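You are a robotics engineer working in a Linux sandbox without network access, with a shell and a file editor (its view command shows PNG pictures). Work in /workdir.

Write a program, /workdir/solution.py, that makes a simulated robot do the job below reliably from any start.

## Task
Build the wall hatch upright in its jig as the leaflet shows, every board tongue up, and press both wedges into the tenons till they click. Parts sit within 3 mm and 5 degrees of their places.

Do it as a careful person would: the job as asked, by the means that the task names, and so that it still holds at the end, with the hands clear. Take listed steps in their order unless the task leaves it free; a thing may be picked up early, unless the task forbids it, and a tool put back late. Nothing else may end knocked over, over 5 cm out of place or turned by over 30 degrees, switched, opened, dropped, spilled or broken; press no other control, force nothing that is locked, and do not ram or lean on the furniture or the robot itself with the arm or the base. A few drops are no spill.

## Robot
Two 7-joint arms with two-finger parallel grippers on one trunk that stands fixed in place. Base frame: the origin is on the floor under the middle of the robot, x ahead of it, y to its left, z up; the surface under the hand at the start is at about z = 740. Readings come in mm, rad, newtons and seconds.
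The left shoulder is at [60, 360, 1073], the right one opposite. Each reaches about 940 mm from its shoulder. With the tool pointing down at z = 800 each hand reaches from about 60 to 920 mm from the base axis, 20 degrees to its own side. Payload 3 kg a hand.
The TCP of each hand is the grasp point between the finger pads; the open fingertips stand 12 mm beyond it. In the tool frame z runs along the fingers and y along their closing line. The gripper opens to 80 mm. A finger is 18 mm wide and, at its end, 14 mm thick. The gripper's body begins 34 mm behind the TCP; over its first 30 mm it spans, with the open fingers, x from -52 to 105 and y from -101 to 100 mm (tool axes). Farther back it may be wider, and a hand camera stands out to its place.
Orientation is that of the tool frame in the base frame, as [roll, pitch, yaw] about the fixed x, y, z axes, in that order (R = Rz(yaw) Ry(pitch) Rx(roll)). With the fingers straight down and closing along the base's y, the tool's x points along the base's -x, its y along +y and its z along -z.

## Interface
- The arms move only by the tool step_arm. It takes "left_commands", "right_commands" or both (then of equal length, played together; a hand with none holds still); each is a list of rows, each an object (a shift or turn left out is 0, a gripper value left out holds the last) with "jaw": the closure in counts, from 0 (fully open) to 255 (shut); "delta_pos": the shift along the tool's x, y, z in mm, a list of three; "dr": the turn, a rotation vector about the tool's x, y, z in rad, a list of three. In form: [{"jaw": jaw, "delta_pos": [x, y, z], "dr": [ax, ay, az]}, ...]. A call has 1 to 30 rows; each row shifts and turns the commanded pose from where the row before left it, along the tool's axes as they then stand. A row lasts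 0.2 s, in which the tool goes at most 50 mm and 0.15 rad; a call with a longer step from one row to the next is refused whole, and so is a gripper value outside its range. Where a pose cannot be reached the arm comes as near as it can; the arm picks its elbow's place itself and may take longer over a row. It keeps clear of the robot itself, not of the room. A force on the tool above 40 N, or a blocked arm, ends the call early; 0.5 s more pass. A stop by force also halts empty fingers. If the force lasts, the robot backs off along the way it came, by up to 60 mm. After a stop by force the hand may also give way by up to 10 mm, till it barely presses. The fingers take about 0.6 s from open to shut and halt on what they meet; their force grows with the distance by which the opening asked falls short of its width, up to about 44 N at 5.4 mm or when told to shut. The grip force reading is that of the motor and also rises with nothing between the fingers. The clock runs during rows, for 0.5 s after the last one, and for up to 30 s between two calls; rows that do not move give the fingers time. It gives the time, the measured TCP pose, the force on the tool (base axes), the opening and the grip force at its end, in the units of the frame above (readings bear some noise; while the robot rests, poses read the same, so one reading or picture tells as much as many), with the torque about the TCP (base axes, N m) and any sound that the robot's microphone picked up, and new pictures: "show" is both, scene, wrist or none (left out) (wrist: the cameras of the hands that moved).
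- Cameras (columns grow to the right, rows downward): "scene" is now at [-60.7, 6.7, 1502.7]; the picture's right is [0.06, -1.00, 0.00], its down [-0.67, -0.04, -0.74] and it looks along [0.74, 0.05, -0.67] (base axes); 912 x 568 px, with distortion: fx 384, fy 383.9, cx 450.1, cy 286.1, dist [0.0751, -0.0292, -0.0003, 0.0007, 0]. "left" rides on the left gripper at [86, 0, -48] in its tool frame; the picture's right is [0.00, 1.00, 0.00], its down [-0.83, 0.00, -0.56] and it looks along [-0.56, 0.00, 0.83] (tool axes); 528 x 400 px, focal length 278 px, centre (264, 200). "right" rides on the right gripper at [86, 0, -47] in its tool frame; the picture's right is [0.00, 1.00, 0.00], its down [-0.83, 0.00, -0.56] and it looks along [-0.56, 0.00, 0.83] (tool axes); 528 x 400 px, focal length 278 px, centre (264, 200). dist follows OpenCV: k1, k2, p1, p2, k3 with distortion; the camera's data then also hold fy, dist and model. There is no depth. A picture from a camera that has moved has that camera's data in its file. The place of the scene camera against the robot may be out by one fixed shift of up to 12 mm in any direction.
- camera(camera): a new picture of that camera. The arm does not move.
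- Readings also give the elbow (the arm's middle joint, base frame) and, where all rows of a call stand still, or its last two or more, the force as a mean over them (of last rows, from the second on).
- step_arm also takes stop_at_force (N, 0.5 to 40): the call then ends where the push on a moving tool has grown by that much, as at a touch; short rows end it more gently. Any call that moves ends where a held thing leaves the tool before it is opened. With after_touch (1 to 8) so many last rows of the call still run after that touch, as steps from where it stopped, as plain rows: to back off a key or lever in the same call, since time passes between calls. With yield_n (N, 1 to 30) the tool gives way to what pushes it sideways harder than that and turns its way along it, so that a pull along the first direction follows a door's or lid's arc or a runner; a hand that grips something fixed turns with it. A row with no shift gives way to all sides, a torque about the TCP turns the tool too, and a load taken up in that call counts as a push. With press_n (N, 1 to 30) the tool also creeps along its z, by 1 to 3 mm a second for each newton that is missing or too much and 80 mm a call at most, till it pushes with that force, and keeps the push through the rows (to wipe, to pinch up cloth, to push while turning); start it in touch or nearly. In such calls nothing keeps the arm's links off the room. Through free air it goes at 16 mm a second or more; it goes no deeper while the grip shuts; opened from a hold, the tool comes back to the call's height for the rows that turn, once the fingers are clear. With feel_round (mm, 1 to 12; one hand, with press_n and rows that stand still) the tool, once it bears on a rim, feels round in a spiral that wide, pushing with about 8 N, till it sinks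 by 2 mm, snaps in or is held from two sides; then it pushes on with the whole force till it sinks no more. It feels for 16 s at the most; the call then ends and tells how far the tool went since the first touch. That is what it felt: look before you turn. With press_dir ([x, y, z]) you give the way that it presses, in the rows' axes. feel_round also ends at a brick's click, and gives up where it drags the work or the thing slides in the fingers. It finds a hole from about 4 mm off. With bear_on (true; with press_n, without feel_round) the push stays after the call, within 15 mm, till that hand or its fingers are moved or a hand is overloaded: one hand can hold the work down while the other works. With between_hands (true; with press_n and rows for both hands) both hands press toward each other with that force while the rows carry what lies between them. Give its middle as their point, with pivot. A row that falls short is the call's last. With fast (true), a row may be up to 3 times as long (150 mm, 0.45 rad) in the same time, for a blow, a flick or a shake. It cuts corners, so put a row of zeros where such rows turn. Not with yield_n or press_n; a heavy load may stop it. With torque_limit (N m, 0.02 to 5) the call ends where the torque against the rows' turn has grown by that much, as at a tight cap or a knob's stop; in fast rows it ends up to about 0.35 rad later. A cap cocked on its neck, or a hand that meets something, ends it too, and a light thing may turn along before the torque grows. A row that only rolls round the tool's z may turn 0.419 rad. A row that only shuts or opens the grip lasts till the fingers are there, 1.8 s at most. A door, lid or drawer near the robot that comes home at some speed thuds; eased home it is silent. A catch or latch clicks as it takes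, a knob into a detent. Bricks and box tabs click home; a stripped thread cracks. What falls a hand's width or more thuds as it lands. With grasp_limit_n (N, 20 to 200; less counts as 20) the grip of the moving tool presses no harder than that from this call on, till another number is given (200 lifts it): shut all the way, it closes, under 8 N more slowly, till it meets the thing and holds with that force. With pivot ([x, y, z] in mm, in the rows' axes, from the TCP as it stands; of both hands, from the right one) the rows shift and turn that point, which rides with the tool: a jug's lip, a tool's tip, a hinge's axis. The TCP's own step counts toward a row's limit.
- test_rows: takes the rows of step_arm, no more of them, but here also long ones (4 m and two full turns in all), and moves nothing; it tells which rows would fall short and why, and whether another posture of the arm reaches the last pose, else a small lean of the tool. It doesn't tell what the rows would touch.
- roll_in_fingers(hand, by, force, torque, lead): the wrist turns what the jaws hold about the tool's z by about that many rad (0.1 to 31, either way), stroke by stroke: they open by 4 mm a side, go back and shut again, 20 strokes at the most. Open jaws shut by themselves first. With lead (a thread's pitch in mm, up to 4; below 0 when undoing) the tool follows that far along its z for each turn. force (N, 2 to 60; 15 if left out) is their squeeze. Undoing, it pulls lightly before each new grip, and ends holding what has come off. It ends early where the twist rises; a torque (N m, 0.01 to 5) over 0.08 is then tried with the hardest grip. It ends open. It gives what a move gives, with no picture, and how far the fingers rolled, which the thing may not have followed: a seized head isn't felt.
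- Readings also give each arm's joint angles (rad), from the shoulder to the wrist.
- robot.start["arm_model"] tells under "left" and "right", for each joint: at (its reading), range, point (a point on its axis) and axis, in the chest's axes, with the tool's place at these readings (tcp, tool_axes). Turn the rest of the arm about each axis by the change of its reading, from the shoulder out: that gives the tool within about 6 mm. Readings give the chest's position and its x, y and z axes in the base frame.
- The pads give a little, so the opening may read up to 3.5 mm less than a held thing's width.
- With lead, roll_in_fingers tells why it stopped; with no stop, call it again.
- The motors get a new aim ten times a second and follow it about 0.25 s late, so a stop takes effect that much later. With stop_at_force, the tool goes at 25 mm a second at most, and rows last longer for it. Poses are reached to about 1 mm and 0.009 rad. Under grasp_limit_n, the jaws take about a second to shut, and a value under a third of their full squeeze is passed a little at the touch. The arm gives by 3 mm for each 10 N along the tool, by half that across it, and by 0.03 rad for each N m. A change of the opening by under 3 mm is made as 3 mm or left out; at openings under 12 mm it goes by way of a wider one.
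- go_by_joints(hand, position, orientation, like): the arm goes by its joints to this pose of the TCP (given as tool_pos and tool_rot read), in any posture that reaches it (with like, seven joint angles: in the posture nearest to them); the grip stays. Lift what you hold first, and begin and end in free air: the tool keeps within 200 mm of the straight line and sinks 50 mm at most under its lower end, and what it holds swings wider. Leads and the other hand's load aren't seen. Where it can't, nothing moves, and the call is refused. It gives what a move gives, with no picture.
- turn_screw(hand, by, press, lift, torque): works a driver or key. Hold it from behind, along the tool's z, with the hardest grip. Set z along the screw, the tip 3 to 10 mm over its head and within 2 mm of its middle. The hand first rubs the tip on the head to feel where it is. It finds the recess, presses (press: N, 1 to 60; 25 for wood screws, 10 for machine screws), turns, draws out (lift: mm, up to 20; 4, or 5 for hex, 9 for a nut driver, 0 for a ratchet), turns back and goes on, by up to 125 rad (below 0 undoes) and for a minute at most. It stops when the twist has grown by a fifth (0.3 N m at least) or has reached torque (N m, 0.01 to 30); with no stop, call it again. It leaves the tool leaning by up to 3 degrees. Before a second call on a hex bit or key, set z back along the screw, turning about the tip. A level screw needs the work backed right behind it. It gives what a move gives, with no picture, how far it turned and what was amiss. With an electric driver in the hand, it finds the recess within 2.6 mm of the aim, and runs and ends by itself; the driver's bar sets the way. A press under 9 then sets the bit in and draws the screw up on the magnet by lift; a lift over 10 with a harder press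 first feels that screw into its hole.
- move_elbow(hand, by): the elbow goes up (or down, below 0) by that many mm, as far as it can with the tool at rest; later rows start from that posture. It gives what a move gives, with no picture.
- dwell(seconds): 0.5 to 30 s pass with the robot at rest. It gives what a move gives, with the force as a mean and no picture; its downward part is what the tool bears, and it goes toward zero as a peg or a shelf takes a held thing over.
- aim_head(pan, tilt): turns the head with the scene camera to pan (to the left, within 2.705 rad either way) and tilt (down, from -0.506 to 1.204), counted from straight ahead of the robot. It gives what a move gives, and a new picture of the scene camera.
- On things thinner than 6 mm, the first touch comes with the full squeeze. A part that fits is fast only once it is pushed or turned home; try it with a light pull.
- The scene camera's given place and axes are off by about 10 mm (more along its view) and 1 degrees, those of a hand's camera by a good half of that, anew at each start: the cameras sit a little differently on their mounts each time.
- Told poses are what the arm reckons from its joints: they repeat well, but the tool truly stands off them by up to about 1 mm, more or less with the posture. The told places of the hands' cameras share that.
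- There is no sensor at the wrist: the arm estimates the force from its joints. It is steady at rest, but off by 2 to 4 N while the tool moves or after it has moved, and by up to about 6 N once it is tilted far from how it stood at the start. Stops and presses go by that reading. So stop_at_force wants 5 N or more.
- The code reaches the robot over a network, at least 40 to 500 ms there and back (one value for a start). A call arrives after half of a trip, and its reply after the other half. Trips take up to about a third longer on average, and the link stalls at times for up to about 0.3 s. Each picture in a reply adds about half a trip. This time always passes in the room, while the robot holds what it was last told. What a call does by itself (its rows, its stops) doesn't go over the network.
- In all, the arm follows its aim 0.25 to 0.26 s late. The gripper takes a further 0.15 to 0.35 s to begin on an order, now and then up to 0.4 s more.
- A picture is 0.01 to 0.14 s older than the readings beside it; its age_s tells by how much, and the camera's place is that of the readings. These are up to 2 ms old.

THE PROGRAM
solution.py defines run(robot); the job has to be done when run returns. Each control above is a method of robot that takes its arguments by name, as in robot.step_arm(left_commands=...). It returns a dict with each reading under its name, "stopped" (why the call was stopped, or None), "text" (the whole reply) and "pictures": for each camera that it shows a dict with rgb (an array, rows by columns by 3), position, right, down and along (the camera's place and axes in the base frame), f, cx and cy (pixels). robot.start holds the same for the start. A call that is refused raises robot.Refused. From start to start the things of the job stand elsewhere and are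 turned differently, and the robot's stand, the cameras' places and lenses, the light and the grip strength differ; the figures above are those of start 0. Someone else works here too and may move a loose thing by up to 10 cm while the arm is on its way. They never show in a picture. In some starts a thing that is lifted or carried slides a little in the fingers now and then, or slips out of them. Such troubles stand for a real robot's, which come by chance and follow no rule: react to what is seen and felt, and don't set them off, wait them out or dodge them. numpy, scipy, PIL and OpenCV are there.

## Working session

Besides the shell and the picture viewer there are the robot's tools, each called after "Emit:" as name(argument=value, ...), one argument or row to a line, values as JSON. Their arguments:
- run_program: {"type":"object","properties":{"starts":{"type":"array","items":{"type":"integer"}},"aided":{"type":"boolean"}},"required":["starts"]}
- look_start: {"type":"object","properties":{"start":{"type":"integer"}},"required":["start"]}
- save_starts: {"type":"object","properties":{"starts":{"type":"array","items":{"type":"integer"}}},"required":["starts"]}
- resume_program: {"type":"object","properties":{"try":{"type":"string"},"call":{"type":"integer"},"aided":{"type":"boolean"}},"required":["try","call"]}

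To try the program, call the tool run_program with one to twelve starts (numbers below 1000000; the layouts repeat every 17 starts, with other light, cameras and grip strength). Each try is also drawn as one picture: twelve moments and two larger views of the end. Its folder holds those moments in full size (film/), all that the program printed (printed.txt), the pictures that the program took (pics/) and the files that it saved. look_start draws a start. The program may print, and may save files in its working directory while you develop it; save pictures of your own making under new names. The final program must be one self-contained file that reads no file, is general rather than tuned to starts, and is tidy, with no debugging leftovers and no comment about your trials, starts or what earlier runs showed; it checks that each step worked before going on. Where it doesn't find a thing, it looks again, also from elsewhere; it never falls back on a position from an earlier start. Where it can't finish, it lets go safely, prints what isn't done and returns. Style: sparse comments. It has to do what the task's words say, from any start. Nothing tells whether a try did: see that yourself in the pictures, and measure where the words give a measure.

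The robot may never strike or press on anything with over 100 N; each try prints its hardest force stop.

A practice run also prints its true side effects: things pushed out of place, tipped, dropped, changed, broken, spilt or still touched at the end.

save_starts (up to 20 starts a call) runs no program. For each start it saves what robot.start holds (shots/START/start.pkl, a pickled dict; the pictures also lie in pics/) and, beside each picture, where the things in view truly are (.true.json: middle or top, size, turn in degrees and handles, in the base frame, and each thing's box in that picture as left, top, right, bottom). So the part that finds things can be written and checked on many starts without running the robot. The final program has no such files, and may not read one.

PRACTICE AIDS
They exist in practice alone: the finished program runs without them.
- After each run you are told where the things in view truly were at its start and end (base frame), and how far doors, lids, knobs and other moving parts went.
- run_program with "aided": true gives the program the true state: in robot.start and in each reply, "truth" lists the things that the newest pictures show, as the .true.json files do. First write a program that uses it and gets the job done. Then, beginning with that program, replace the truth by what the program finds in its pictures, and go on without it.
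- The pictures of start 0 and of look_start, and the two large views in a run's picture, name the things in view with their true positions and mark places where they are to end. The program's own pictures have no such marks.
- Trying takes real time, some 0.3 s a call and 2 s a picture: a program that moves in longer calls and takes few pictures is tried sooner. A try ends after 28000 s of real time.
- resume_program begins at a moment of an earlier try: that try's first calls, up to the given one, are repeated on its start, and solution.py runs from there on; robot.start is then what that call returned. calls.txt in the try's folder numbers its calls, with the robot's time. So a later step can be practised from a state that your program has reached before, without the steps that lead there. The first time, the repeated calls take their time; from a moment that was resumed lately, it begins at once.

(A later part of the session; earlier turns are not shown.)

```bash
cd /workdir && cat src/f_plan.py src/g_move.py
```

```text
# ---------------------------------------------------------------- planning

HOVER, SLACK, SPARE_REACH, HANDOVER_COST = 55, 9, 45, 4.0
TILTS = (0, 7, 11, 15, -12, 22, -24, 33)


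def line(A, B, spacing=16):
    """Poses from just after A to B, which differ by a shift."""
    n = int(1 + norm(B[:3, 3] - A[:3, 3]) / spacing)
    return [A + (B - A) * (i + 1) / n for i in range(n)]


def swept(boxes, distance):
    """The tool's boxes, stretched over a move back along its axis."""
    half = abs(boxes[..., :3, :3]).sum(-1) + Z * distance / 2
    result = np.zeros_like(boxes)
    result[..., [0, 1, 2], [0, 1, 2]], result[..., 3] = half, boxes[..., 3] - np.append(Z * distance / 2, 0)
    return result


def hands_for(widths):
    shapes = {w: hand_boxes(w + SLACK) for w in set(widths)}
    return np.array([shapes[w] for w in widths])


def tilted(tools, degrees):
    """Tool poses tipped out of the closing plane, so that the wrist comes nearer to the robot."""
    axes = unit(np.cross(tools[..., :3, 1], Z))
    axes *= np.where(axes[..., 1:2] > 0, -1, 1)
    result = tools.copy()
    result[..., :3, :3] = Rotation.from_rotvec(axes * degrees, degrees=True).as_matrix() @ tools[..., :3, :3]
    return result


def way_out(tools, rise):
    """Where the open hand goes from a placed part: up, or back if it came from the side."""
    result = tools.copy()
    result[..., :3, 3] += np.where(tools[..., 2, 2, None] < -0.6, Z * rise, -45 * tools[..., :3, 2])
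    return result


def top_spots(part, points):
    """Where verticals through some points within a part come out on top."""
    return points + Z * (depth_in(points[:, None] + np.arange(300)[:, None] * Z, part.boxes) > 0).sum(1)[:, None]


def dragged(part, share, way):
    """The poses of a part that is drawn along by a point, at a share of its length from the middle."""
    held, steps = part.middle + share * part.span, np.linspace(0, 1, 2 + int(norm(way) / 8))
    start = np.arctan2(np.cross(way, share * part.span) @ Z, way @ part.span * share) if share else 0
    swings = 2 * np.arctan(np.tan(start / 2) * np.exp(-steps * norm(way) / norm(part.span))) - start
    moves = np.tile(np.eye(4), (len(steps), 1, 1))
    moves[:, :3, :3] = Rotation.from_rotvec(np.outer(swings, Z)).as_matrix()
    moves[:, :3, 3] = held + np.outer(steps, way)
    return moves @ frame(-held) @ part.pose


class Seat:
    """A place in the hatch. The part goes from a staging point to above its place, then down by depth."""

    def __init__(self, name, kind, place, depth, supports, staging=(0, 0, 14), falls=(0,)):
        self.name, self.kind, self.place, self.depth, self.supports = name, kind, place, depth, supports
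        self.staging, self.falls, self.misfits = np.array(staging), falls, 0

    def path(self, flip, fall):
        goal = self.place() @ flip
        above = shift(0, 0, self.depth + 4) @ goal
        staging = shift(*self.staging) @ above
        return np.array([staging] + line(staging, above) + line(above, shift(0, 0, fall) @ goal))

    def home(self, part):
        return min((self.place() @ flip for flip in self.kind.flips), key=lambda pose: norm(pose - part.pose))

    def heights(self, part):
        """How far the part's marks stand above their places."""
        return (carry(part.pose, self.kind.marks) - carry(self.home(part), self.kind.marks))[:, 2]

    def holds(self, part):
        """Whether the part is in the seat, if only part way down."""
        heights = self.heights(part)
        gap = gap_between(part, shift(0, 0, heights.mean()) @ self.place())
        return gap < 8 + min(np.ptp(heights) / 2, 10) and -8 < heights.min() and heights.max() < self.depth - 2


class Planner:
    """Finds grips, postures and free ways among the things on the bench."""

    def __init__(self, robot):
        self.arms = left, right = Arm(robot, 'left'), Arm(robot, 'right')
        left.other, right.other = right, left
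        self.things, self.placed, self.setbacks = [], {}, 0
        self.table, self.front, self.sides = 740.0, 600.0, (-400, 400)
        self.unexplored, self.unseen = [box((REACH, 1400), 900, (self.table, self.table + 280))], [self.clutter]

    @property
    def bench(self):
        return box((-400, 1400), 900, (0, self.table))

    @property
    def clutter(self):
        """The room that things may take which lie on the bench unseen."""
        return box((self.front - 40, 1400), 900, (0, self.table + 60))

    def missing(self):
        return PARTS - collections.Counter(t.kind for t in self.things)

    def loose(self, *kinds):
        taken = [*self.placed.values(), *(arm.load for arm in self.arms)]
        return [t for t in self.things if t.kind in (kinds or PARTS) and t not in taken]

    def obstacles(self, *but):
        room = [self.bench, box(80, 80, (0, 1700)), box((1160, 1400), 900, (0, 2000)), *self.unexplored, *self.unseen]
        return np.concatenate([room, boxes_of(t for t in self.things if t not in but)])

    def rate(self, arm, paths, on_tool, fixed, least=1.0, ample=7.0):
        """Cost and starting posture for each straight tool path (n, m, 4, 4); infinite where it can't be done."""
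        costs, starts = np.full(len(paths), np.inf), np.zeros((len(paths), 7))
        on_tool = np.broadcast_to(on_tool, (len(paths), *on_tool.shape[-3:]))
        n = np.nonzero(arm.spare_reach(paths).min(1) > 0)[0]
        room = np.full(len(paths), ample)
        for step in paths.swapaxes(0, 1)[::-1]:
            if len(n):
                room[n] = np.minimum(room[n], clearance(step[n, None] @ on_tool[n], fixed, ample))
                n = n[room[n] > least]
        if not len(n):
            return costs, starts
        first, good = arm.postures(paths[n, 0])
        n, first = np.repeat(n, good.shape[1])[good.ravel()], first[good]
        q, strain, room = first, arm.strain(first), room[n]
        for step in paths.swapaxes(0, 1):
            if len(n):
                q, good = arm.solve(step[n], q, 4)
                room = np.minimum(room, clearance(arm.boxes(q, HAND[:0]), fixed, ample))
                strain = np.maximum(strain, arm.strain(q))
                n, first, q, strain, room = (v[good & (room > least)] for v in (n, first, q, strain, room))
        whim = RANDOM.uniform(0, 0.4 * min(self.setbacks, 5), len(paths))
        total = strain + (1 - room / ample) + 0.02 * norm(first - arm.q, axis=1) + whim[n]
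        order = np.argsort(-total)
        costs[n[order]], starts[n[order]] = total[order], first[order]
        return costs, starts

    def lift_for(self, part):
        """How far a part has to rise to come free."""
        lifts = np.arange(HOVER, 280, 20)
        gaps = clearance(np.array([shift(0, 0, lift - 10) @ part.boxes for lift in lifts]), self.obstacles(part))
        return lifts[(gaps > -2).argmax()]

    def rate_picks(self, arm, part, tilt, least=1.0):
        kind, lift = part.kind, self.lift_for(part)
        tools = tilted(part.pose @ kind.grips, tilt)
        bites = kind.widths / 2 * abs(np.sin(np.radians(tilt))) <= np.maximum(kind.depths - 7, 0)
        n = np.nonzero(bites & (tools[:, 2, 2] < -0.55))[0]
        paths = np.stack([shift(0, 0, h) @ tools[n] for h in np.linspace(lift, 0, 2 + lift // 20)], 1)
        costs, starts = np.full(len(tools), np.inf), np.zeros((len(tools), 7))
        if len(n):
            hands = hands_for(kind.widths[n] + abs(tilt) / 2)
            costs[n], starts[n] = self.rate(arm, paths, hands, self.obstacles(part), least)
        return costs, starts

    def rate_placings(self, arm, part, seat, grips, widths):
        """For each grip the best way to the seat: cost, starting posture and (flip, fall)."""
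        ways, results = list(itertools.product(part.kind.flips, seat.falls)), []
        for flip, fall in ways:
            paths = seat.path(flip, fall) @ grips[:, None]
            if not fall:
                paths = np.concatenate([paths, way_out(paths[:, -1:], 0)], 1)
            costs, starts = self.rate(arm, paths, hands_for(widths), self.obstacles(part))
            results.append((costs + fall / 40, starts))
        costs, starts = (np.array(v) for v in zip(*results))
        best = costs.argmin(0)
        return costs.min(0), starts[best, np.arange(len(grips))], [ways[i] for i in best]

    @staticmethod
    def room_beside(kind, grip, width):
        """Cost of each of a kind's grips for its nearness to a hand that already holds the part."""
        gap = clearance(kind.grips[:, None] @ swept(hands_for(kind.widths), HOVER),
                        grip @ swept(hand_boxes(width + SLACK), HOVER), 25.0)
        return np.where(gap > 6, 1 - gap / 25, np.inf)

    def costs_to_go(self, seats, part):
        """Yields what each grip of each arm costs from there on, allowing one more handover each time."""
        kind = part.kind
        costs = {arm: kind.costs + np.min([self.rate_placings(arm, part, seat, kind.grips, kind.widths)[0]
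                                           for seat in seats], 0) for arm in self.arms}
        for _ in range(3):
            yield costs
            before, costs = costs, dict(costs)
            for arm in self.arms:
                takers = before[arm.other]
                for i in np.argsort(takers + RANDOM.exponential(0.7, len(takers)))[:12]:
                    if np.isfinite(takers[i]):
                        beside = self.room_beside(kind, kind.grips[i], kind.widths[i])
                        costs[arm] = np.minimum(costs[arm], kind.costs + beside + takers[i] + HANDOVER_COST)

    def plan_pick(self, parts, seats, least=1.0):
        """The best of (part, arm, number of the grip, tilt, posture above it), if there is any."""
        stages = itertools.tee(self.costs_to_go(seats, parts[0]), len(TILTS))
        for tilt, costs_to_go in zip(TILTS, stages):
            picks = {(part, arm): self.rate_picks(arm, part, tilt, least) for part in parts for arm in self.arms}
            if all(np.isinf(costs).all() for costs, _ in picks.values()):
                continue
            for to_go in costs_to_go:
                part, arm = min(picks, key=lambda k: (picks[k][0] + to_go[k[1]]).min())
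                costs = picks[part, arm][0] + to_go[arm]
                if np.isfinite(costs.min()):
                    return part, arm, costs.argmin(), tilt, picks[part, arm][1][costs.argmin()]
        return None

    def plan_press(self, part, points, way, headings=360):
        """How shut fingertips can come down at a part and go on by way: (arm, posture, path), if they can.

        They come down over one of the points, the earlier the better.
        """
        spots, options = top_spots(part, points), []
        ranks, yaws, leans, offsets = (RANDOM.choice(values, 1200) for values in
                                       (len(points), headings, both((0, 10, 20, 30, 38, 45)), (0, 0, 0, 4, 8, 12, 15)))
        edges = 9 * np.clip(leans / 20, -1, 1) - np.where(leans < 0, -offsets, offsets) * (abs(leans) < 15)
        tools = np.array([frame(spots[rank]) @ turn(Z, yaw) @ turn(Y, 180 + lean) @ shift(edge, 0, -12)
                          for rank, yaw, lean, edge in zip(ranks, yaws, leans, edges.clip(-9, 9))])
        moves = [Z * HOVER, Z * 20, *np.linspace(0 * way, way, 2 + int(norm(way) / 25)), way + Z * 30]
        paths = np.stack([frame(move) @ tools for move in moves], 1)
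        for arm in self.arms:
            costs, starts = self.rate(arm, paths, hand_boxes(0), self.obstacles(part))
            costs += 0.7 * ranks + abs(leans) / 25 + offsets / 5
            options.append((costs.min(), arm, starts[costs.argmin()], paths[costs.argmin()]))
        cost, *best = min(options, key=lambda option: option[0])
        return best if np.isfinite(cost) else None

    def plan_push(self, part, way):
        """The same for fingertips that get behind a part."""
        corners, ahead = carry(part.boxes[0], CORNERS), unit(way)
        spot = part.middle - ahead * (((part.middle - corners) @ ahead).max() + 17)
        spot[2] = max(corners[:, 2].min(), self.table) + 2.5
        headings = np.degrees(np.arctan2(way[1], way[0])) + np.arange(4) * 90
        return self.plan_press(part, spot[None], way + 6 * ahead, headings)

    def hardship(self, part, to_go):
        """About how many mm of reach and room the easiest of the useful grips on a part lacks."""
        tools, lack = part.pose @ part.kind.grips, np.inf
        for arm in self.arms:
            short = np.maximum(SPARE_REACH - arm.spare_reach(tools), 0)
            lack = np.minimum(lack, np.where(np.isfinite(to_go[arm]), short, np.inf))
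        n = np.nonzero(tools[:, 2, 2] < -0.55)[0]
        if len(n):
            room = clearance(tools[n, None] @ hands_for(part.kind.widths[n]), self.obstacles(part), 4.0)
            lack[n] += 4 * (4 - room)
        return lack[n].min(initial=200)

    def drags(self, part, count):
        """Yields some level moves that a part is free to make, as (share, way, pose after it)."""
        fixed, raised = self.obstacles(part), grown(part.kind.hull[:1], -min(3, part.kind.size.min() / 4))
        tight = min(clearance(shift(0, 0, 2) @ part.pose @ raised, fixed), 0)
        for _ in range(count):
            heading = (X, Y, unit(part.span * [1, 1, 0]))[RANDOM.integers(3)]
            angle = RANDOM.choice([0, 180, RANDOM.uniform(0, 360)])
            share = 0 if part.kind is WEDGE else RANDOM.choice([0, 0, 0.4, -0.4])
            way = carry(turn(Z, angle), heading) * RANDOM.uniform(20, 280)
            poses = dragged(part, share, way)
            x, y, _ = (poses @ part.kind.hull[0])[:, :3, 3].T
            free = clearance(shift(0, 0, 2) @ poses[:, None] @ raised, fixed, 0.0) > tight - 0.5
            free[1:] &= ((x > self.front + 10) & (self.sides[0] < y) & (y < self.sides[1]))[1:]
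            last = np.cumprod(free).sum() - 1
            if last > 1:
                yield share, way * last / (len(poses) - 1), poses[last]

    def plan_nudge(self, parts, seats):
        """A move of one of the parts, or of a neighbour, that leads toward a grip on one.

        Gives the part, its pose afterwards, the fingertips' plan and whether they bear on its top.
        """
        *_, to_go = self.costs_to_go(seats, parts[0])

        def rated(moved, count):
            for share, way, pose in list(self.drags(moved, count)):
                with moved.imagined_at(pose):
                    left = min(self.hardship(part, to_go) for part in parts)
                cost = left * (1 - norm(way) / 1200) + norm(way) / 30 + 15 * (moved not in parts)
                yield [cost + RANDOM.uniform(0, 3 * self.setbacks), moved, share, way, pose]

        near = [t for t in self.loose() if clearance(t.boxes, boxes_of(parts)) < 30]
        options = [option for thing in near for option in rated(thing, 240 // len(near))]
        for option in sorted(options, key=lambda option: -norm(option[3]) * RANDOM.random())[:20]:
            with option[1].imagined_at(option[4]):
                option[0] = min([option[0]] + [cost + 20 for cost, *_ in rated(option[1], 25)])
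        options.sort(key=lambda option: option[0])
        for _, part, share, way, pose in options[:60]:
            if part.kind is WEDGE and (press := self.plan_push(part, way)):
                return part, pose, press, False
        for _, part, share, way, pose in options[:30]:
            asides = np.array([-unit(way), X * 0, -2 * X]) * np.median(part.kind.size) / 6
            if press := self.plan_press(part, part.middle + share * part.span + asides, way):
                return part, pose, press, True
        return None

    def plan_handover(self, giver, seats):
        """The part's pose in the air, the number of the taker's grip, and both arms' postures."""
        part, kind, taker = giver.load, giver.load.kind, giver.other
        beside, fixed = self.room_beside(kind, giver.grip, giver.width), self.obstacles(part)
        poses = np.tile(np.eye(4), (1500, 1, 1))
        poses[:, :3, :3] = Rotation.random(len(poses), RANDOM).as_matrix()
        middles = [self.front, 0, self.table] + RANDOM.uniform([20, -90, 130], [110, 90, 300], (len(poses), 3))
        poses[:, :3, 3] = middles - poses[:, :3, :3] @ kind.middle
        poses = poses[clearance(poses[:, None] @ kind.hull, fixed) > 30]
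        backs = np.array([shift(0, 0, -d) for d in np.linspace(0, HOVER, 3)])
        poses = poses[(poses @ giver.grip)[:, 2, 2] < 0.2]
        retreats = (poses @ giver.grip)[:, None] @ backs
        giving, q_giver = self.rate(giver, retreats, hand_boxes(giver.width), fixed, 15, 30)
        giving += (poses @ kind.hull[0])[:, :3, 3] @ [-1 / 80, 0, 1 / 150]
        for to_go in self.costs_to_go(seats, part):
            costs = to_go[taker] + beside
            for i in np.argsort(costs)[:min(6, np.isfinite(costs).sum())]:
                approaches = (poses @ kind.grips[i])[:, None] @ backs[::-1]
                taking, q_taker = self.rate(taker, approaches, hand_boxes(60), fixed, 15, 30)
                total = giving + taking
                for n in np.argsort(total)[:min(10, np.isfinite(total).sum())]:
                    if clearance(taker.boxes(q_taker[n], HAND), giver.boxes(q_giver[n], HAND)) > 25:
                        return poses[n], i, q_giver[n], q_taker[n]
        raise Trouble(f'no way to pass the {kind.name} to the other hand')

    def plan_rest(self, arm):
        """A tool pose that lays the load on a free spot of the bench, and the posture above it."""
        fixed = self.obstacles(arm.load)
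        draws = RANDOM.uniform([self.front + 50, self.sides[0], 0, -60],
                               [REACH - 80, self.sides[1], 360, 60], (1500, 4))
        tools = np.array([shift(x, y) @ turn(Z, yaw) @ turn(Y, 180 + lean) for x, y, yaw, lean in draws])
        boxes = tools[:, None] @ arm.on_tool
        tools[:, 2, 3] += self.table + 3 - (boxes[..., 2, 3] - abs(boxes[..., 2, :3]).sum(-1)).min(1)
        loads = tools[:, None] @ inv(arm.grip) @ arm.load.kind.hull
        paths = np.stack([shift(0, 0, HOVER) @ tools, tools], 1)
        costs, starts = self.rate(arm, paths, hand_boxes(arm.width + SLACK), fixed)
        costs += loads[:, 0, 2, 3] / 5 + 50 * np.exp(-clearance(loads, fixed[1:]).clip(0) / 10)
        if np.isinf(costs.min()):
            raise Trouble(f'no place to put the {arm.load.kind.name} down')
        return tools[costs.argmin()], starts[costs.argmin()]

    def plan_route(self, arm, goal):
        """Postures from here to the goal, with free straight ways in joint space between them."""
        fixed, on_tool = np.concatenate([self.obstacles(arm.load), arm.other.body]), arm.on_tool
        ends = np.array([arm.q, goal])

        def room(q):
            gap = clearance(arm.boxes(q, on_tool), fixed, 25.0)
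            if arm.load:
                middle = arm.reach(q) @ inv(arm.grip) @ np.append(arm.load.kind.middle, 1)
                gap = np.minimum(gap, middle[:, 0] - self.front + 25)
            return gap

        def length(a, b):
            return norm((a - b) * [1, 1, 0.7, 0.7, 0.4, 0.4, 0.2], axis=-1)

        def free(a, b):
            a, b = np.broadcast_arrays(a, b)
            n, steps = np.arange(len(a)), int(4 + 45 * length(a, b).max(initial=0))
            for shares in np.array_split(RANDOM.permutation(steps + 1) / steps, 6):
                q = a[n, None] + shares[:, None] * (b - a)[n, None]
                needed = np.minimum(22, (tight + 35 * length(q[:, :, None], ends)).min(2))
                n = n[(room(q.reshape(-1, 7)).reshape(needed.shape) > needed).all(1)]
            return n

        def stride(a, b):
            return length(a, b) + norm((arm.reach(a) - arm.reach(b))[..., :3, 3], axis=-1) / 200

        tight = np.minimum(room(ends), 14) - 1.5
        if len(free(ends[:1], ends[1:])):
            return ends
        for spread in (0.15, 0.25, 0.4, 0.6, 0.3, 0.8):
            blend = np.clip(RANDOM.uniform(-0.4, 1.4, (240, 1)), 0, 1)
            asides = spread * RANDOM.uniform(0.3, 1, (240, 1)) * RANDOM.normal(size=(240, 7))
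            vias = np.clip(arm.q + blend * (goal - arm.q) + asides, arm.low + 0.1, arm.high - 0.1)
            vias = vias[room(vias) > 22]
            first, last = vias[free(arm.q, vias)], vias[free(goal, vias)]
            total = stride(arm.q, first)[:, None] + stride(first[:, None], last) + stride(last, goal)
            a, b = np.repeat(first, len(last), 0), np.tile(last, (len(first), 1))
            for batch in np.array_split(np.argsort(total.ravel() + 0.2 * (a != b).any(1))[:600], 10):
                for i in batch[free(a[batch], b[batch])]:
                    return np.array([arm.q, a[i], b[i], goal])
        return None


class Mover(Planner):
    """Carries out planned moves."""

    def travel(self, arm, q, pose):
        self.make_room(arm, q)
        route = self.plan_route(arm, q)
        if route is None and not arm.other.load:
            self.park(arm.other)
            route = self.plan_route(arm, q)
        if route is None:
            raise Trouble(f'no free way for the {arm.name} arm')
        stops = []
        for a, b in itertools.pairwise(route):
            legs = int(np.ceil((abs(b - a) * [1, 1, 1, 1, 0.6, 0.6, 0.4]).max() / 0.8))
            stops += list(np.linspace(a, b, 1 + legs)[1:])
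        for stop in stops[:-1]:
            arm.swing(stop, arm.reach(stop))
        arm.swing(q, pose)

    def make_room(self, arm, q):
        if not arm.other.load and clearance(arm.boxes(q, arm.on_tool), arm.other.body, 60) < 35:
            self.park(arm.other)

    def park(self, arm):
        pose = aimed((self.front - 110, 430 * arm.side, self.table + 330), -Z, Y)
        if norm(arm.pose - pose) > 5:
            costs, starts = self.rate(arm, pose[None, None], arm.on_tool, self.obstacles(arm.load))
            if np.isfinite(costs[0]) and self.plan_route(arm, starts[0]) is not None:
                self.travel(arm, starts[0], pose)

    def viewpoints(self, arm, target, outlooks, keep_clear=HAND[:0]):
        """The reachable ones of some camera poses, as (cost, posture, tool pose).

        An outlook is (distance, swing, rise, roll); the swing counts from the target's near side toward the arm's.
        """
        tools = []
        for distance, swing, rise, roll in outlooks:
            way = carry(turn(Z, -swing * arm.side) @ turn(Y, rise), -X)
            tools.append(aimed(target + distance * way, -way, -Z) @ turn(Z, roll) @ inv(arm.mount))
        fixed = np.concatenate([self.obstacles(), keep_clear])
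        costs, starts = self.rate(arm, np.array(tools)[:, None], hand_boxes(80), fixed, 20, 40)
        return [option for option in zip(costs, starts, tools) if np.isfinite(option[0])]

    def post(self, arm, options):
        """Takes an empty hand to the best viewpoint that there is a way to; tells whether it got there."""
        for _, q, tool in sorted(options, key=lambda option: option[0])[:3]:
            try:
                if q is not None:
                    self.travel(arm, q, tool)
                    if arm.width < 75:
                        arm.jaws(80)
                return True
            except Lost:
                raise
            except Trouble:
                continue
        return False
```

```bash
cd /workdir && cat src/h_eyes.py
```

```text
# ---------------------------------------------------------------- looking

CALIBRATION = ((0, 80, (0,)), (55, 42, (0,)), (0, 55, (180,)), (0, 75, (90, 270)), (-25, 45, (0,)))
AROUND = ((0, 82, (0, 180)), (-35, 55, (0, 180)), (0, 48, (0, 180)), (55, 55, (0, 180)))
SLIDE_IN_FINGERS = (4, 0.5, 3), (0.8, 2.5, 0.8)
ARM_ERROR = 1.2, 0.15
PLAY_IN_JIG = (0.4, 0.6, 0.3), (0.05, 0.1, 0.14)
PLAY_IN_SEAT = (0.8, 0.8, 2), (1.2, 0.6, 0.6)


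class Eyes(Mover):
    """Finds the things on the bench and keeps track of them."""

    def __init__(self, robot):
        super().__init__(robot)
        self.robot, self.jig, self.last_seen = robot, None, None

    def look(self, arm, target, distance, sides):
        return [arm.shoot() for swing, rise, rolls in sides
                if self.post(arm, self.viewpoints(arm, target, [(distance, swing, rise, roll) for roll in rolls]))]

    def spot_jig(self):
        for pan in (0, 0.5, -0.5):
            picture = self.robot.aim_head(pan=pan, tilt=0.75)['pictures']['scene']
            lens = np.array([[picture['f'], 0, picture['cx']], [0, picture['f'], picture['cy']], [0, 0, 1]])
            straight = cv2.undistort(picture['rgb'], lens, np.array(picture.get('dist', [0] * 5), float))
            view = View({**picture, 'rgb': straight}, told_pose(picture), HAND[:0])
            view.bench_tint = bench_tint(view, self.table)
            if jig := find_fixture([view], JIG, [], self.table):
                return jig
        raise Trouble('the jig is nowhere to be seen')

    def calibrate(self, arm):
        """Works out where the jig stands and how the arm's camera really sits, from several views of the jig."""
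        views, tools = [], []
        for distance, side in itertools.product((320, 280, 360), CALIBRATION):
            for view in self.look(arm, self.jig.middle, distance, [side]):
                views.append(view)
                tools.append(arm.pose)
            if len(views) < 4 or side is not CALIBRATION[-1]:
                continue
            arm.bench_tint = bench_tint(views[0], self.table)
            for view, tool in zip(views, tools):
                view.pose, view.bench_tint = tool @ arm.mount, arm.bench_tint
            if jig := find_fixture(views, JIG, [], self.table):
                doubts = [Doubt(((6, 6, 1), (0, 0, 2)), (jig, jig.pose)),
                          Doubt((7, 0.6), *((view, view.pose) for view in views))]
                fit(views, [jig], doubts + [Doubt((0.5, 0.1), pair) for pair in zip(views, tools)], [])
                if evidence(views, jig, []).convinces:
                    mount = np.mean([inv(tool) @ view.pose for view, tool in zip(views, tools)], 0)
                    arm.mount = aimed(mount[:3, 3], mount[:3, 2], mount[:3, 1])
                    self.jig.pose = jig.pose
                    return views
        raise Trouble(f'the {arm.name} camera does not make out the jig')

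    def survey(self):
        for arm in self.arms:
            self.park(arm)
        self.jig = self.spot_jig()
        self.things.append(self.jig)
        views = []
        for arm in self.arms:
            views += self.calibrate(arm)
            views += self.look(arm, self.jig.middle + 320 * arm.side * Y, 380, AROUND)
            self.park(arm)
        self.table = self.jig.boxes[0, 2, 3] - JIG.size[2] / 2
        for kind in NESTS:
            if fixture := find_fixture(views, kind, self.things, self.table):
                fit(views, [fixture], [Doubt(((3, 3, 0.3), (0, 0, 1.5)), (fixture, fixture.pose))], self.things)
                self.things.append(fixture)
        self.find_missing(views)
        self.map_bench(views)
        self.unseen, self.last_seen = [], self.jig.middle

    def map_bench(self, views):
        """Finds the bench's front edge, and fences off whatever is not plain bench behind the jig."""
        grid = bench_grid(self.table)
        free = (from_above(views, PALE, self.table)[0] > 1) | (depth_in(grid + 5 * Z, boxes_of(self.things)) > -25)
        free = cv2.medianBlur(np.uint8(free), 15) > 0
        x, y = grid[:, 0, 0], grid[0, :, 1]
        self.front = np.median(x[free.argmax(0)][free.any(0)]) + 40
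        self.sides = np.percentile(y[np.nonzero(free[x < self.jig.middle[0]])[1]], (10, 90))
        backs = np.where(free | (x < self.jig.middle[0] + 100)[:, None], x[-1], x[:, None]).min(0)
        self.unexplored = [box((backs[n].min(), 1400), (y[n[0]], y[n[-1]] + CELL), (0, self.table + 280))
                           for n in np.array_split(np.arange(len(y)), 16)]

    def find_missing(self, views, seats=()):
        """Looks for the missing parts in the places made for them, then anywhere on the bench."""
        for seat in seats:
            if seat.kind in self.missing() and not any(seat.holds(part) for part in self.loose(seat.kind)):
                thing = Thing(seat.kind, seat.place())
                fit(views, [thing], [Doubt(PLAY_IN_SEAT, (thing, thing.pose))], self.things, tries=6)
                if (tops_stack(views, thing, self.things) if thing.kind in BOARDS
                        else evidence(views, thing, self.things).proves(thing.kind)):
                    self.things.append(thing)
        places = [(kinds, t.pose @ pose) for t in self.things for kinds, pose in NESTS.get(t.kind, ())]
        guesses = {Thing(kinds[0], pose): kinds for kinds, pose in places if set(kinds) & set(self.missing())}
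        guesses = {guess: kinds for guess, kinds in guesses.items()
                   if all(norm(t.middle - guess.middle) > 10 for t in self.things)}
        for guess, kinds in guesses.items():
            others = self.things + [other for other in guesses if other is not guess]
            readings = [identify(views, Thing(kind, guess.pose), [kind], others)
                        for kind in kinds if kind in self.missing()]
            self.things += [thing for thing in readings if evidence(views, thing, others).proves(thing.kind)][:1]
        region = box((self.front - 50, 1150), 750, (self.table - 5, self.table + 340))
        while self.missing() and (thing := find_part(views, list(self.missing()), self.things, self.bench, region)):
            self.things.append(thing)

    def look_round(self, spot, distance):
        """Pictures of a spot from sides as different as can be had."""
        around, views = spot + 0.2 * distance * CORNERS * [1, 1, 0], []
        arms = [arm for arm in self.arms if (spot - self.jig.middle)[1] * arm.side > -160]

        def worth(view):
            eye = view.pose[:3, 3]
            novelty = min([0.7] + [norm(eye - other.pose[:3, 3]) / distance for other in views])
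            shown = view.shows(around, boxes_of(self.placed.values())).mean()
            return 2 * novelty + shown + (eye - spot)[2] / distance / 2

        for arm in arms:
            outlooks = [(distance, RANDOM.uniform(-70, 130), RANDOM.uniform(35, 88),
                         RANDOM.choice([0, 0, 90, 180, 270])) for _ in range(200)]
            found = [(arm.view_from(tool, 80), cost, q, tool) for cost, q, tool in self.viewpoints(arm, spot, outlooks)]
            for _ in range(5 - len(arms)):
                options = [(0.1 * (cost + norm(q - arm.q)) - worth(view), q, tool) for view, cost, q, tool in found]
                if self.post(arm, options):
                    views.append(arm.shoot())
        return views

    def review(self, views):
        """Corrects the places of the loose parts, and forgets those that are gone."""
        for part in self.loose():
            before = part.pose
            refit(views, part, self.things)
            verdict = evidence(views, part, self.things)
            if verdict.refutes:
                self.things.remove(part)
            elif not verdict.convinces:
                part.pose = before

    def search(self, seats):
        """Looks for the missing parts, outward from where one was last seen; in full if the seats can't do without."""
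        middle, kind = self.jig.middle, seats[0].kind
        near = np.clip(self.last_seen, middle - [150, 500, 0], middle + [120, 500, 0])
        far = [(middle + [x, y, 0], 350) for x in (-100, 120) for y in range(-450, 451, 300)]
        close = [(middle + [x, y, 0], 210) for x in (-120, 30, 150) for y in range(-490, 491, 140)]
        looks = sorted(far + close, key=lambda look: norm(look[0] - near) + (look[1] < 300) * 400 * (kind is not WEDGE))
        seated = [Thing(kind, shift(0, 0, 15) @ seat.place()) for seat in seats]
        first = [(near, 330), (near, 220), *((thing.middle, 150 + kind.size.max() / 2) for thing in seated)]
        self.unseen = [self.clutter, *boxes_of(seated)]
        try:
            for count, (spot, distance) in enumerate(first + looks, 1):
                views = self.look_round(spot, distance)
                if len(views) > 1:
                    self.review(views)
                    self.find_missing(views, seats)
                if not self.missing() or count >= len(first) and self.loose(kind):
                    return
        finally:
            self.unseen = []
        raise Unfinishable(f'can not find the {kind.name}')

    def check_pick(self, arm, part):
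        view, turns = arm.shoot(), np.array([0.6, 0.6, 1]) * (0.7 + 80 / part.kind.size.max())
        fit([view], [part], [Doubt(((2, 2, 0.8), turns), (part, frame(part.middle)))], self.things, tries=12)
        if not evidence([view], part, self.things)._replace(short_edges=np.nan).convinces:
            raise Lost(part)

    def watch(self, observer, part, references, doubts, views, tolerance, keep_clear=HAND[:0], at_least=0):
        """Adds views until they should tell well enough where a part's marks are against the nearest references."""
        marks = carry(part.pose, part.kind.marks)
        things = [part] + [t for t in references if t in self.things]
        nearest = [max(things[1:], key=lambda t: depth_in(mark, t.boxes), default=references[0]) for mark in marks]
        G = np.concatenate([motion(mark[None], part, doubts) - motion(mark[None], other, doubts)
                            for mark, other in zip(marks, nearest)])

        def spread(*more):
            H = np.eye(G.shape[2]) + sum(information(view, things, doubts, self.things) for view in more) + known
            return np.sqrt((G @ inv(H) * G).sum((1, 2)).max())

        def in_sight(view):
            share = view.shows(around, boxes_of(t for t in self.things if t not in things)).mean()
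            return share - norm(view.pose[:3, 3] - marks.mean(0)) / 1000

        around = (marks[:, None] + 15 * CORNERS).reshape(-1, 3)
        for count in range(max(2, at_least)):
            known = sum(information(view, things, doubts, self.things) for view in views)
            if count >= at_least and spread() < tolerance:
                return
            options = []
            if clearance(observer.body, keep_clear) > 20:
                from_here = observer.view_from(observer.pose, observer.width)
                options.append((max(spread(from_here) / tolerance, 0.8) - 0.1, None, None))
            if not options or options[0][0] > 0.9 or count or at_least > 1:
                outlooks = [(130 + RANDOM.uniform(0, 18) ** 2, RANDOM.uniform(-50, 90), RANDOM.uniform(10, 75),
                             RANDOM.choice([0, 0, 0, 90, 180, 270])) for _ in range(300)]
                found = [(observer.view_from(tool, 80), cost, q, tool)
                         for cost, q, tool in self.viewpoints(observer, marks.mean(0) - 10 * Z, outlooks, keep_clear)]
                found.sort(key=lambda option: 0.03 * option[1] - in_sight(option[0]) + RANDOM.uniform(0, 0.3))
                options = options[:not count] + [(max(spread(view) / tolerance, 0.8) + 0.03 * cost, q, tool)
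                                                 for view, cost, q, tool in found[:30]]
            if self.post(observer, options):
                views.append(observer.shoot())

    def play_of(self, supports, *riders):
        """The doubts about placed parts: the whole has play in the jig, and each part in its joints."""
        parts = [t for t in supports if t is not self.jig]
        whole = Doubt(PLAY_IN_JIG, *((t, self.jig.pose) for t in (*parts, *riders)))
        return [whole] + [Doubt(leeway(t.kind, 0.25), (t, t.pose)) for t in parts if t.kind is not TONGUED_RAIL]

    def measure(self, arm, supports=(), tolerance=2.8, keep_clear=None, stay=False):
        """Finds how the load sits in the hand and against its supports; tells whether it was made out.

        With stay, the other hand looks from where it is.
        """
        part, own = arm.load, arm.shoot()
        views = [own, arm.other.shoot()] if stay else [own]
        keep_clear = arm.body if keep_clear is None else keep_clear
        doubts = [Doubt(SLIDE_IN_FINGERS, (part, arm.pose)), Doubt(ARM_ERROR, (part, arm.pose), (own, arm.pose)),
                  *self.play_of(supports)]
        for attempt in range(1 if stay else 3):
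            if not stay:
                self.watch(arm.other, part, supports or [own], doubts, views, tolerance, keep_clear, 2 * bool(attempt))
            before = {owner: owner.pose for owner in (*supports, *views)}
            readings = []
            for pose in self.poses_in_hand(arm, views):
                for owner in before:
                    owner.pose = before[owner]
                part.pose = pose
                fit(views, [part, *supports], doubts + [wobble(view) for view in views], self.things)
                verdict = evidence(views, part, self.things)
                readings.append((verdict.odds - 15 * bool(readings), verdict, {t: t.pose for t in (part, *supports)}))
                if verdict.convinces and not verdict.short_edges < 0.42:
                    break
            _, verdict, poses = max(readings, key=lambda reading: reading[0])
            for owner, pose in (before | poses if verdict.convinces else before).items():
                owner.pose = pose
            if verdict.convinces:
                if supports and not stay:
                    self.check_way_round(views, part, verdict)
                arm.grip = inv(part.pose) @ arm.pose
                return True
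        part.pose = arm.pose @ inv(arm.grip)
        return False

    def check_way_round(self, views, part, verdict):
        """Corrects a part's pose if it looks clearly more like one that is turned over."""
        others = [t for t in self.things if t is not part]
        best = identify(views, part, [part.kind], others)
        if gap_between(best, part.pose) > 10 and evidence(views, best, others).merit > 1.15 * verdict.merit + 10:
            part.pose = best.pose
        elif part.kind is STILE:
            upside_down = Thing(STILE, part.pose @ shift(0, 0, STILE_BODY) @ turn(Y, 180))
            if telling_odds(views, upside_down, part, others) > telling_odds(views, part, upside_down, others) + 20:
                part.pose = upside_down.pose

    def poses_in_hand(self, arm, views):
        """Yields the expected pose of the load, then others that the pictures suggest."""
        yield arm.pose @ inv(arm.grip)
        known = [t for t in self.things if t is not arm.load]
        clues = [Clues(view, arm.load.kind.colour, known) for view in views]
        for angles, shifts in ((range(-10, 11), range(-9, 10, 3)), (range(-80, 81, 2), (0,))):
            slips = np.array([turn(Y, a) @ shift(x, 0, z) for a in angles for x in shifts for z in range(-9, 10, 3)])
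            yield from best_guesses(clues, arm.load.kind, arm.pose @ slips @ inv(arm.grip), count=2)

    def locate_seated(self, part, supports, observer, looks):
        """Measures a part that was let go in its seat."""
        doubts = [Doubt(((0.6, 0.6, 4), (1.2, 0.6, 0.6)), (part, part.pose @ frame(part.kind.marks.mean(0))))]
        doubts += self.play_of(supports, part)
        views, expected = [], part.pose
        for attempt in range(2):
            self.watch(observer, part, supports, doubts, views, 1.3, observer.other.body, looks + attempt)
            part.pose = expected
            fit(views, [part, *supports], doubts + [wobble(view) for view in views], self.things)
            if (tops_stack(views, part, self.things) if part.kind in BOARDS
                    else evidence(views, part, self.things).convinces):
                return
        raise Lost(part)
```

```bash
cd /workdir && cat src/i_job.py
```

```text
# ---------------------------------------------------------------- the job

ENTRY, BLOCKED, SEATED, PRESSED_HOME = 12, 22, 2.0, 3.0
GOES_PER_SEAT, GOES_PER_GRIP = 24, 4


def level(pose, like):
    """The pose's place and long axis, upright and heading as the other pose."""
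    return aimed(pose[:3, 3], Z, pose[:3, 1] * np.sign(pose[:3, 1] @ like[:3, 1]))


class Job(Eyes):
    def __init__(self, robot):
        super().__init__(robot)
        self.steps, self.fumbles = list(self.leaflet()), 0

    def leaflet(self):
        """The leaflet's steps; the seats within one may be filled in any order."""
        placed, stiles = self.placed, ['left stile', 'right stile']

        def on_rail(side):
            offset = shift(0, side * (MORTISE_Y + TENON_Y), RAIL_HEIGHT) @ turn(Z, 90 + 90 * side)
            return lambda: level(placed['bottom rail'].pose, self.jig.pose) @ offset

        def between_stiles(z):
            def place():
                left, right = (carry(placed[name].pose, [0, TENON_Y, STILE_BODY]) for name in stiles)
                return aimed((left + right) / 2 + Z * z, Z, left - right)
            return place

        def in_tenon(name):
            return lambda: level(placed[name].pose @ shift(0, TENON_Y, STILE_BODY + HEAD - 20), self.jig.pose)

        yield [Seat('bottom rail', TONGUED_RAIL, lambda: self.jig.pose, JIG_WALL, ['jig'])]
        yield [Seat(name, STILE, on_rail(side), FOOT, ['bottom rail', 'jig']) for name, side in zip(stiles, (1, -1))]
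        for n, kind in enumerate([PALE_BOARD] * 4 + [SLOTTED_BOARD, PALE_BOARD]):
            depth, falls = STILE_BODY - n * BOARD_HEIGHT, (0, 20, 40) if n < 3 else (0,)
            yield [Seat(f'board {n + 1}', kind, between_stiles(-depth), depth, stiles, (-40, 0, 1), falls)]
        yield [Seat('top rail', GROOVED_RAIL, between_stiles(0), HEAD, stiles)]
        yield [Seat(name.replace('stile', 'wedge'), WEDGE, in_tenon(name), 20, [name, 'top rail'], falls=(0, 6))
               for name in stiles]

    def supports(self, seat):
        return [self.placed.get(name, self.jig) for name in seat.supports]

    def clicked(self):
        return any(sound in arm.heard for arm in self.arms for sound in ('snap', 'click'))

    def pick(self, seats):
        """Takes a part for the seats, first of all one that lies against the work; gives the arm that holds it."""
        parts, work = self.loose(seats[0].kind), boxes_of([self.jig, *self.placed.values()])
        parts = [part for part in parts if clearance(part.boxes, work) < 10] or parts
        for squeeze in (0, 4)[:1 + self.setbacks % 2]:
            if self.fumbles < 3 and (plan := self.plan_pick(parts, seats, 1.0 + self.fumbles - squeeze)):
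                return self.grasp(*plan, SLACK - squeeze)
        self.fumbles = 0
        plan = self.plan_nudge(parts, seats)
        if plan:
            self.nudge(*plan)
        raise Lost(plan[0] if plan else parts[0])

    def grasp(self, part, arm, i, tilt, q, slack):
        grip, width, above = part.kind.grips[i], part.kind.widths[i], shift(0, 0, self.lift_for(part))
        self.travel(arm, q, above @ tilted(part.pose @ grip, tilt))
        arm.jaws(width + abs(tilt) / 2 + slack)
        self.check_pick(arm, part)
        tool = tilted(part.pose @ grip, tilt)
        arm.slide(above @ tool, stride=15)
        arm.slide(tool, stop_at_force=12)
        self.fumbles += 1
        if norm((arm.pose - tool)[:3, 3]) < 3:
            arm.jaws(0)
            if -3.5 < arm.width - width < 2 + abs(tilt) / 2:
                arm.hold(part, grip)
                arm.heard = arm.other.heard = ''
                self.lift(arm, above @ tool)
                self.fumbles = 0
                return arm
            arm.jaws(width + abs(tilt) / 2 + slack)
        arm.slide(above @ tool)
        raise Lost(part)

    def lift(self, arm, top):
        """Lifts the load; from the edge of the arm's reach it is also drawn in, where there is room."""
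        clear, drawn_in = shift(0, 0, 18) @ arm.aim, shift(-min(arm.load.middle[0] - self.jig.middle[0], 100)) @ top
        gaps = clearance(np.array([clear, *line(clear, drawn_in, 6)])[:, None] @ arm.on_tool, self.obstacles(arm.load))
        if (top - drawn_in)[0, 3] > 40 and gaps.min() > 4:
            arm.slide(clear, stride=9)
            top = drawn_in
        arm.slide(top, stride=12)

    def nudge(self, part, pose, press, on_top):
        """Pushes or drags a part over the bench with the fingertips."""
        arm, q, path = press
        arm.jaws(0)
        self.travel(arm, q, path[0])
        if not on_top:
            if arm.lower(path[2, 2, 3], 9) < 2 and arm.slide(path[-2], stop_at_force=12):
                part.pose = pose
        elif arm.lower(path[2, 2, 3] - 10, 9, stride=2) > 1:
            guard = {'stop_at_force': 22} if part.kind is WEDGE else {}
            arm.bear_down((path[-2] - path[2])[:3, 3], 8, **guard)
            part.pose = pose
        arm.slide(shift(0, 0, HOVER) @ arm.aim)

    def put_down(self, arm):
        tool, q = self.plan_rest(arm)
        self.travel(arm, q, shift(0, 0, HOVER) @ tool)
        arm.lower(tool[2, 3] - 4, 8, stride=2)
        arm.load = None
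        arm.jaws(arm.width + SLACK)
        arm.slide(shift(0, 0, HOVER) @ tool)

    def hand_over(self, giver, seats):
        part, taker = giver.load, giver.other
        pose, i, q_giver, q_taker = self.plan_handover(giver, seats)
        grip, width, back = part.kind.grips[i], part.kind.widths[i], shift(0, 0, -HOVER)
        self.travel(giver, q_giver, pose @ giver.grip)
        self.travel(taker, q_taker, pose @ grip @ back)
        taker.jaws(width + SLACK + 6)
        if not self.measure(giver, stay=True) or gap_between(part, pose) > 15:
            taker.slide(taker.aim @ back, stop_at_force=10)
            return
        tool = part.pose @ grip
        taker.slide(tool @ back, stride=15)
        if taker.slide(tool, stop_at_force=12):
            taker.jaws(0)
            if abs(taker.width - width) < 3:
                taker.hold(part, inv(part.pose) @ taker.pose)
                giver.load = None
                giver.jaws(giver.width + SLACK + 6)
                giver.slide(giver.aim @ back)
                return
            taker.jaws(width + SLACK + 6)
        taker.slide(tool @ back)

    def insert(self, arm, seat, q, flip, fall):
        part, staging = arm.load, seat.path(flip, fall)[0]
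        self.travel(arm, q, staging @ arm.grip)
        body = arm.boxes(arm.q, arm.on_tool, arm.pose)
        way = [body] + [frame(Z * z - seat.staging) @ body for z in (0, -seat.depth / 2, -seat.depth)]
        made_out = self.measure(arm, self.supports(seat), 0.8, np.concatenate(way))
        if not made_out or gap_between(part, staging) > (4 if part.kind is WEDGE else 8):
            return
        staging, goal = seat.path(flip, fall)[0] @ arm.grip, seat.place() @ flip @ arm.grip
        above = shift(0, 0, seat.depth + 4) @ goal
        arm.slide(staging, stride=10)
        try:
            if not (arm.slide(above, stop_at_force=10) and self.enter(arm, seat, goal[2, 3], fall)):
                arm.slide(shift(0, 0, above[2, 3] - arm.aim[2, 3]) @ arm.aim, stride=10)
                arm.slide(staging)
                return
            arm.load, part.pose = None, seat.place() @ flip
            arm.jaws(arm.width + SLACK + 3)
        finally:
            if not arm.load:
                arm.slide(way_out(arm.aim, above[2, 3] - arm.aim[2, 3]))
        self.confirm(seat, part, arm.other)

    def enter(self, arm, seat, bottom, fall):
        """Takes the load down into its seat, feeling for the way where it is caught; tells whether to let it go."""
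        part, entered = arm.load, bottom + seat.depth - ENTRY
        if arm.lower(entered, 9) > 3:
            arm.feel_in()
            if arm.lower(entered, 9) > 3:
                return False
        if len(part.kind.marks) > 1 or fall:
            expected = carry(part.pose, part.kind.marks)
            if not self.measure(arm, self.supports(seat), stay=True):
                return False
            slip = carry(part.pose, part.kind.marks) - expected
            if slip[:, 2].max() > 5 or part.kind is WEDGE and norm(slip) > 4:
                return False
        if arm.lower(bottom + (fall or -3), 16) + fall > min(BLOCKED + fall, seat.depth - ENTRY + 3):
            return False
        if part.kind is WEDGE and not fall and not self.clicked():
            arm.lower(bottom - 12, 30, stride=1)
        return True

    def confirm(self, seat, part, observer):
        """Checks that a part sits in its seat, and presses it home where it stands proud. A wedge has to click."""
        for attempt in range(5):
            if part.kind is WEDGE and self.clicked():
                return self.accept(seat, part)
            self.locate_seated(part, self.supports(seat), observer, 1 + bool(attempt))
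            heights = seat.heights(part)
            if not seat.holds(part):
                break
            if part.kind is not WEDGE and heights.max() < (SEATED if attempt < 2 else PRESSED_HOME):
                return self.accept(seat, part)
            if 0 < attempt < 4:
                observer = self.press_home(part, part.kind.marks[heights.argmax()], heights.max()) or observer
        seat.misfits += 1
        raise Lost(part)

    def accept(self, seat, part):
        """Books a part as placed; the joints tell where the placed parts are better than the last pictures."""
        self.placed[seat.name], self.setbacks = part, 0
        for filled in (seat for step in self.steps for seat in step if seat.name in self.placed):
            self.placed[filled.name].pose = filled.home(self.placed[filled.name])

    def press_home(self, part, mark, proud):
        """Presses a part down with shut fingertips, as near to a mark as they get; gives the hand that stayed free."""
        end = part.kind.middle * Z + mark * Y
        points = np.linspace(end * [1, 0.9, 1], part.kind.middle, 5) if len(part.kind.marks) > 1 else end[None]
        if press := self.plan_press(part, carry(part.pose, points), -proud * Z):
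            arm, q, path = press
            arm.jaws(0)
            self.travel(arm, q, path[0])
            arm.lower(path[-2, 2, 3] - 12, 30 if part.kind is WEDGE else 18, stride=2)
            arm.slide(path[0])
            return arm.other
        return None

    def advance(self, seats):
        """One go at getting a part nearer to one of the seats."""
        arm = next((arm for arm in self.arms if arm.load), None)
        if not arm:
            if self.missing():
                self.search(seats)
            for seat, part in itertools.product(seats, self.loose(seats[0].kind)):
                if seat.holds(part) and seat.misfits < 2:
                    return self.confirm(seat, part, self.arms[int(part.middle[1] < 0)])
            arm = self.pick(seats)
            for seat in seats:
                seat.misfits = 0
        part, arm.goes = arm.load, arm.goes + 1
        if arm.goes > GOES_PER_GRIP:
            self.put_down(arm)
            raise Lost(part)
        if not self.measure(arm):
            raise Trouble(f'can not make out the {part.kind.name} in the {arm.name} hand')
        options = [(seat, *self.rate_placings(arm, part, seat, arm.grip[None], [arm.width])) for seat in seats]
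        seat, costs, starts, ways = min(options, key=lambda option: option[1][0])
        if np.isfinite(costs[0]):
            return self.insert(arm, seat, starts[0], *ways[0])
        return self.hand_over(arm, seats)

    def fill(self, step):
        """Keeps at one step of the leaflet until its seats are filled."""
        reason = 'it does not go in'
        for go in itertools.count():
            seats = [seat for seat in step if seat.name not in self.placed]
            if not seats:
                return
            if go == GOES_PER_SEAT * len(step):
                raise Unfinishable(f'gave up on the {seats[0].name}: {reason}')
            try:
                self.advance(seats)
            except Trouble as trouble:
                reason = trouble
                self.setbacks += 1
                if isinstance(trouble, Lost):
                    self.last_seen = trouble.thing.middle
                    self.things.remove(trouble.thing)

    def let_go(self):
        """Puts down what the hands still hold and takes them clear."""
        for arm in self.arms:
            with contextlib.suppress(Trouble):
                if arm.load:
                    self.put_down(arm)
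        for arm in self.arms:
            with contextlib.suppress(Trouble):
                self.park(arm)


def run(robot):
    job = Job(robot)
    try:
        job.survey()
        for step in job.steps:
            job.fill(step)
    except (Trouble, Unfinishable, robot.Refused) as reason:
        undone = [seat.name for step in job.steps for seat in step if seat.name not in job.placed]
        print(f'Stopped, {reason}. Not done: {", ".join(undone)}.')
    else:
        print('The hatch is built and both wedges have clicked.')
    job.let_go()
```

```bash
cd /workdir && cat torture2.py && cat lc.py && cat t50.py t51.py && ls runs | tail -30 && df -h . | tail -1
```

```text
# ======== forced doubts about seated parts, to practise the recovery
class T: rng = None; done = set(); seat = None; drop = False
_enter2 = Job.enter
def enter2(self, arm, seat, bottom, fall):
    T.seat = seat
    T.drop = seat.name not in T.done and 'board' in seat.name and T.rng.random() < 0.3
    try: return _enter2(self, arm, seat, bottom, fall)
    finally: T.drop = False
Job.enter = enter2
_ls2 = Job.locate_seated
def ls2(self, part, supports, observer, looks):
    if T.seat.name not in T.done and T.rng.random() < (0.9 if T.seat.name == 'board 4' else 0.3):
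        T.done.add(T.seat.name); log('DROP', D.calls, 'blind', T.seat.name); D.events.append(f'{D.calls}:BLIND {T.seat.name}'); raise Lost(part)
    return _ls2(self, part, supports, observer, looks)
Job.locate_seated = ls2
def SABOTAGE(spy, name, k):
    if T.rng is None: T.rng = np.random.default_rng(int(abs(np.sum(spy.start['left_tool_pos'])) * 1000))
    if not (T.drop and name == 'step_arm' and k.get('stop_at_force') == 16): return
    T.drop = False; T.done.add(T.seat.name); arm = next(a for a in D.job.arms if a.load); r = spy.robot
    r.step_arm(**{arm.name + '_commands': [{'jaw': round(255 * (1 - (arm.width + 7) / 80))}, {}, {}]})
    reply = r.step_arm(**{arm.name + '_commands': [{'jaw': 255}]})
    log('DROP', D.calls, brief(arm.load)); D.events.append(f'{D.calls}:DROP {T.seat.name}'); arm.read(reply); arm.aim = arm.pose
    arm.take_in(reply)
#!/usr/bin/env python
# lc.py run from to [g]: compact log between call numbers; g keeps joint moves
import sys,re
run,a,b=sys.argv[1],int(sys.argv[2]),int(sys.argv[3]); c=0; last=None; rep=0
for l in open(f'/workdir/runs/{run}/log.txt'):
    l=re.sub(r' +',' ',l).replace('[ ','[').strip(); w=l.split()
    if not w: continue
    n=w[1] if w[0] in('>','=','!!') and len(w)>1 else w[0]
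    if n.isdigit() and w[1:2]!=['views']: c=int(n)
    if not a<=c<=b: continue
    if len(sys.argv)<5 and (' shot ' in l or 'go_b' in l and '{' not in l): continue
    l=re.sub(r' \[(-?[\d.]+ *){7}\]','',l)
    if l==last: continue
    last=l; print(l[:230])
import glob,re,json,numpy as np,cv2,os
out=[]
for r in sorted(glob.glob('runs/03[12]_*')):
    calls=[l.split() for l in open(r+'/calls.txt') if l.split() and l.split()[0].isdigit()]
    s=''.join({'go_by_joints':'g','camera':'C','step_arm':'s','aim_head':'C','dwell':'d'}[c[3]] for c in calls)
    first=s.index('s')
    hits=[m for m in re.finditer(r'(g+s?C){4,}',s) if m.start()>first]
    pics=sorted(f for f in glob.glob(r+'/pics/*.png') if not os.path.basename(f).startswith('000'))
    print(r,len(calls),len(pics),s.count('C'),[(m.start()+1,m[0].count('C'),s[:m.start()].count('C')) for m in hits])
    for m in hits: out.append((r,m.start()+1,s[:m.start()].count('C'),m[0].count('C'),pics))
import pickle; pickle.dump(out,open('v/searches.pkl','wb'))
import pickle,cv2,numpy as np,os
S=[s for s in pickle.load(open('v/searches.pkl','rb')) if s[3]>4 or (s[0].endswith('6015') and s[1] in (82,636))]
rows=[]
for r,c,i,n,pics in S:
    ims=[]
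    for f in pics[i-2:i+4]:
        im=cv2.resize(cv2.imread(f),(316,240),interpolation=cv2.INTER_AREA); cv2.putText(im,r[-4:]+' '+os.path.basename(f)[:-4],(3,14),0,.5,(0,0,255),1,cv2.LINE_AA); ims.append(im)
    rows.append(np.hstack(ims))
cv2.imwrite('v/a.png',np.vstack(rows[:7])); cv2.imwrite('v/b.png',np.vstack(rows[7:])); print(len(rows))
029_start108
029_start110
029_start113
029_start114
029_start116
029_start5004
030_start102
030_start103
030_start105
030_start107
030_start109
030_start111
030_start112
030_start114
031_start6001
031_start6002
031_start6003
031_start6004
031_start6005
031_start6006
031_start6007
031_start6008
032_start6009
032_start6010
032_start6011
032_start6012
032_start6013
032_start6014
032_start6015
032_start6016
/dev/vda        252G   11G   71G  14% /
```

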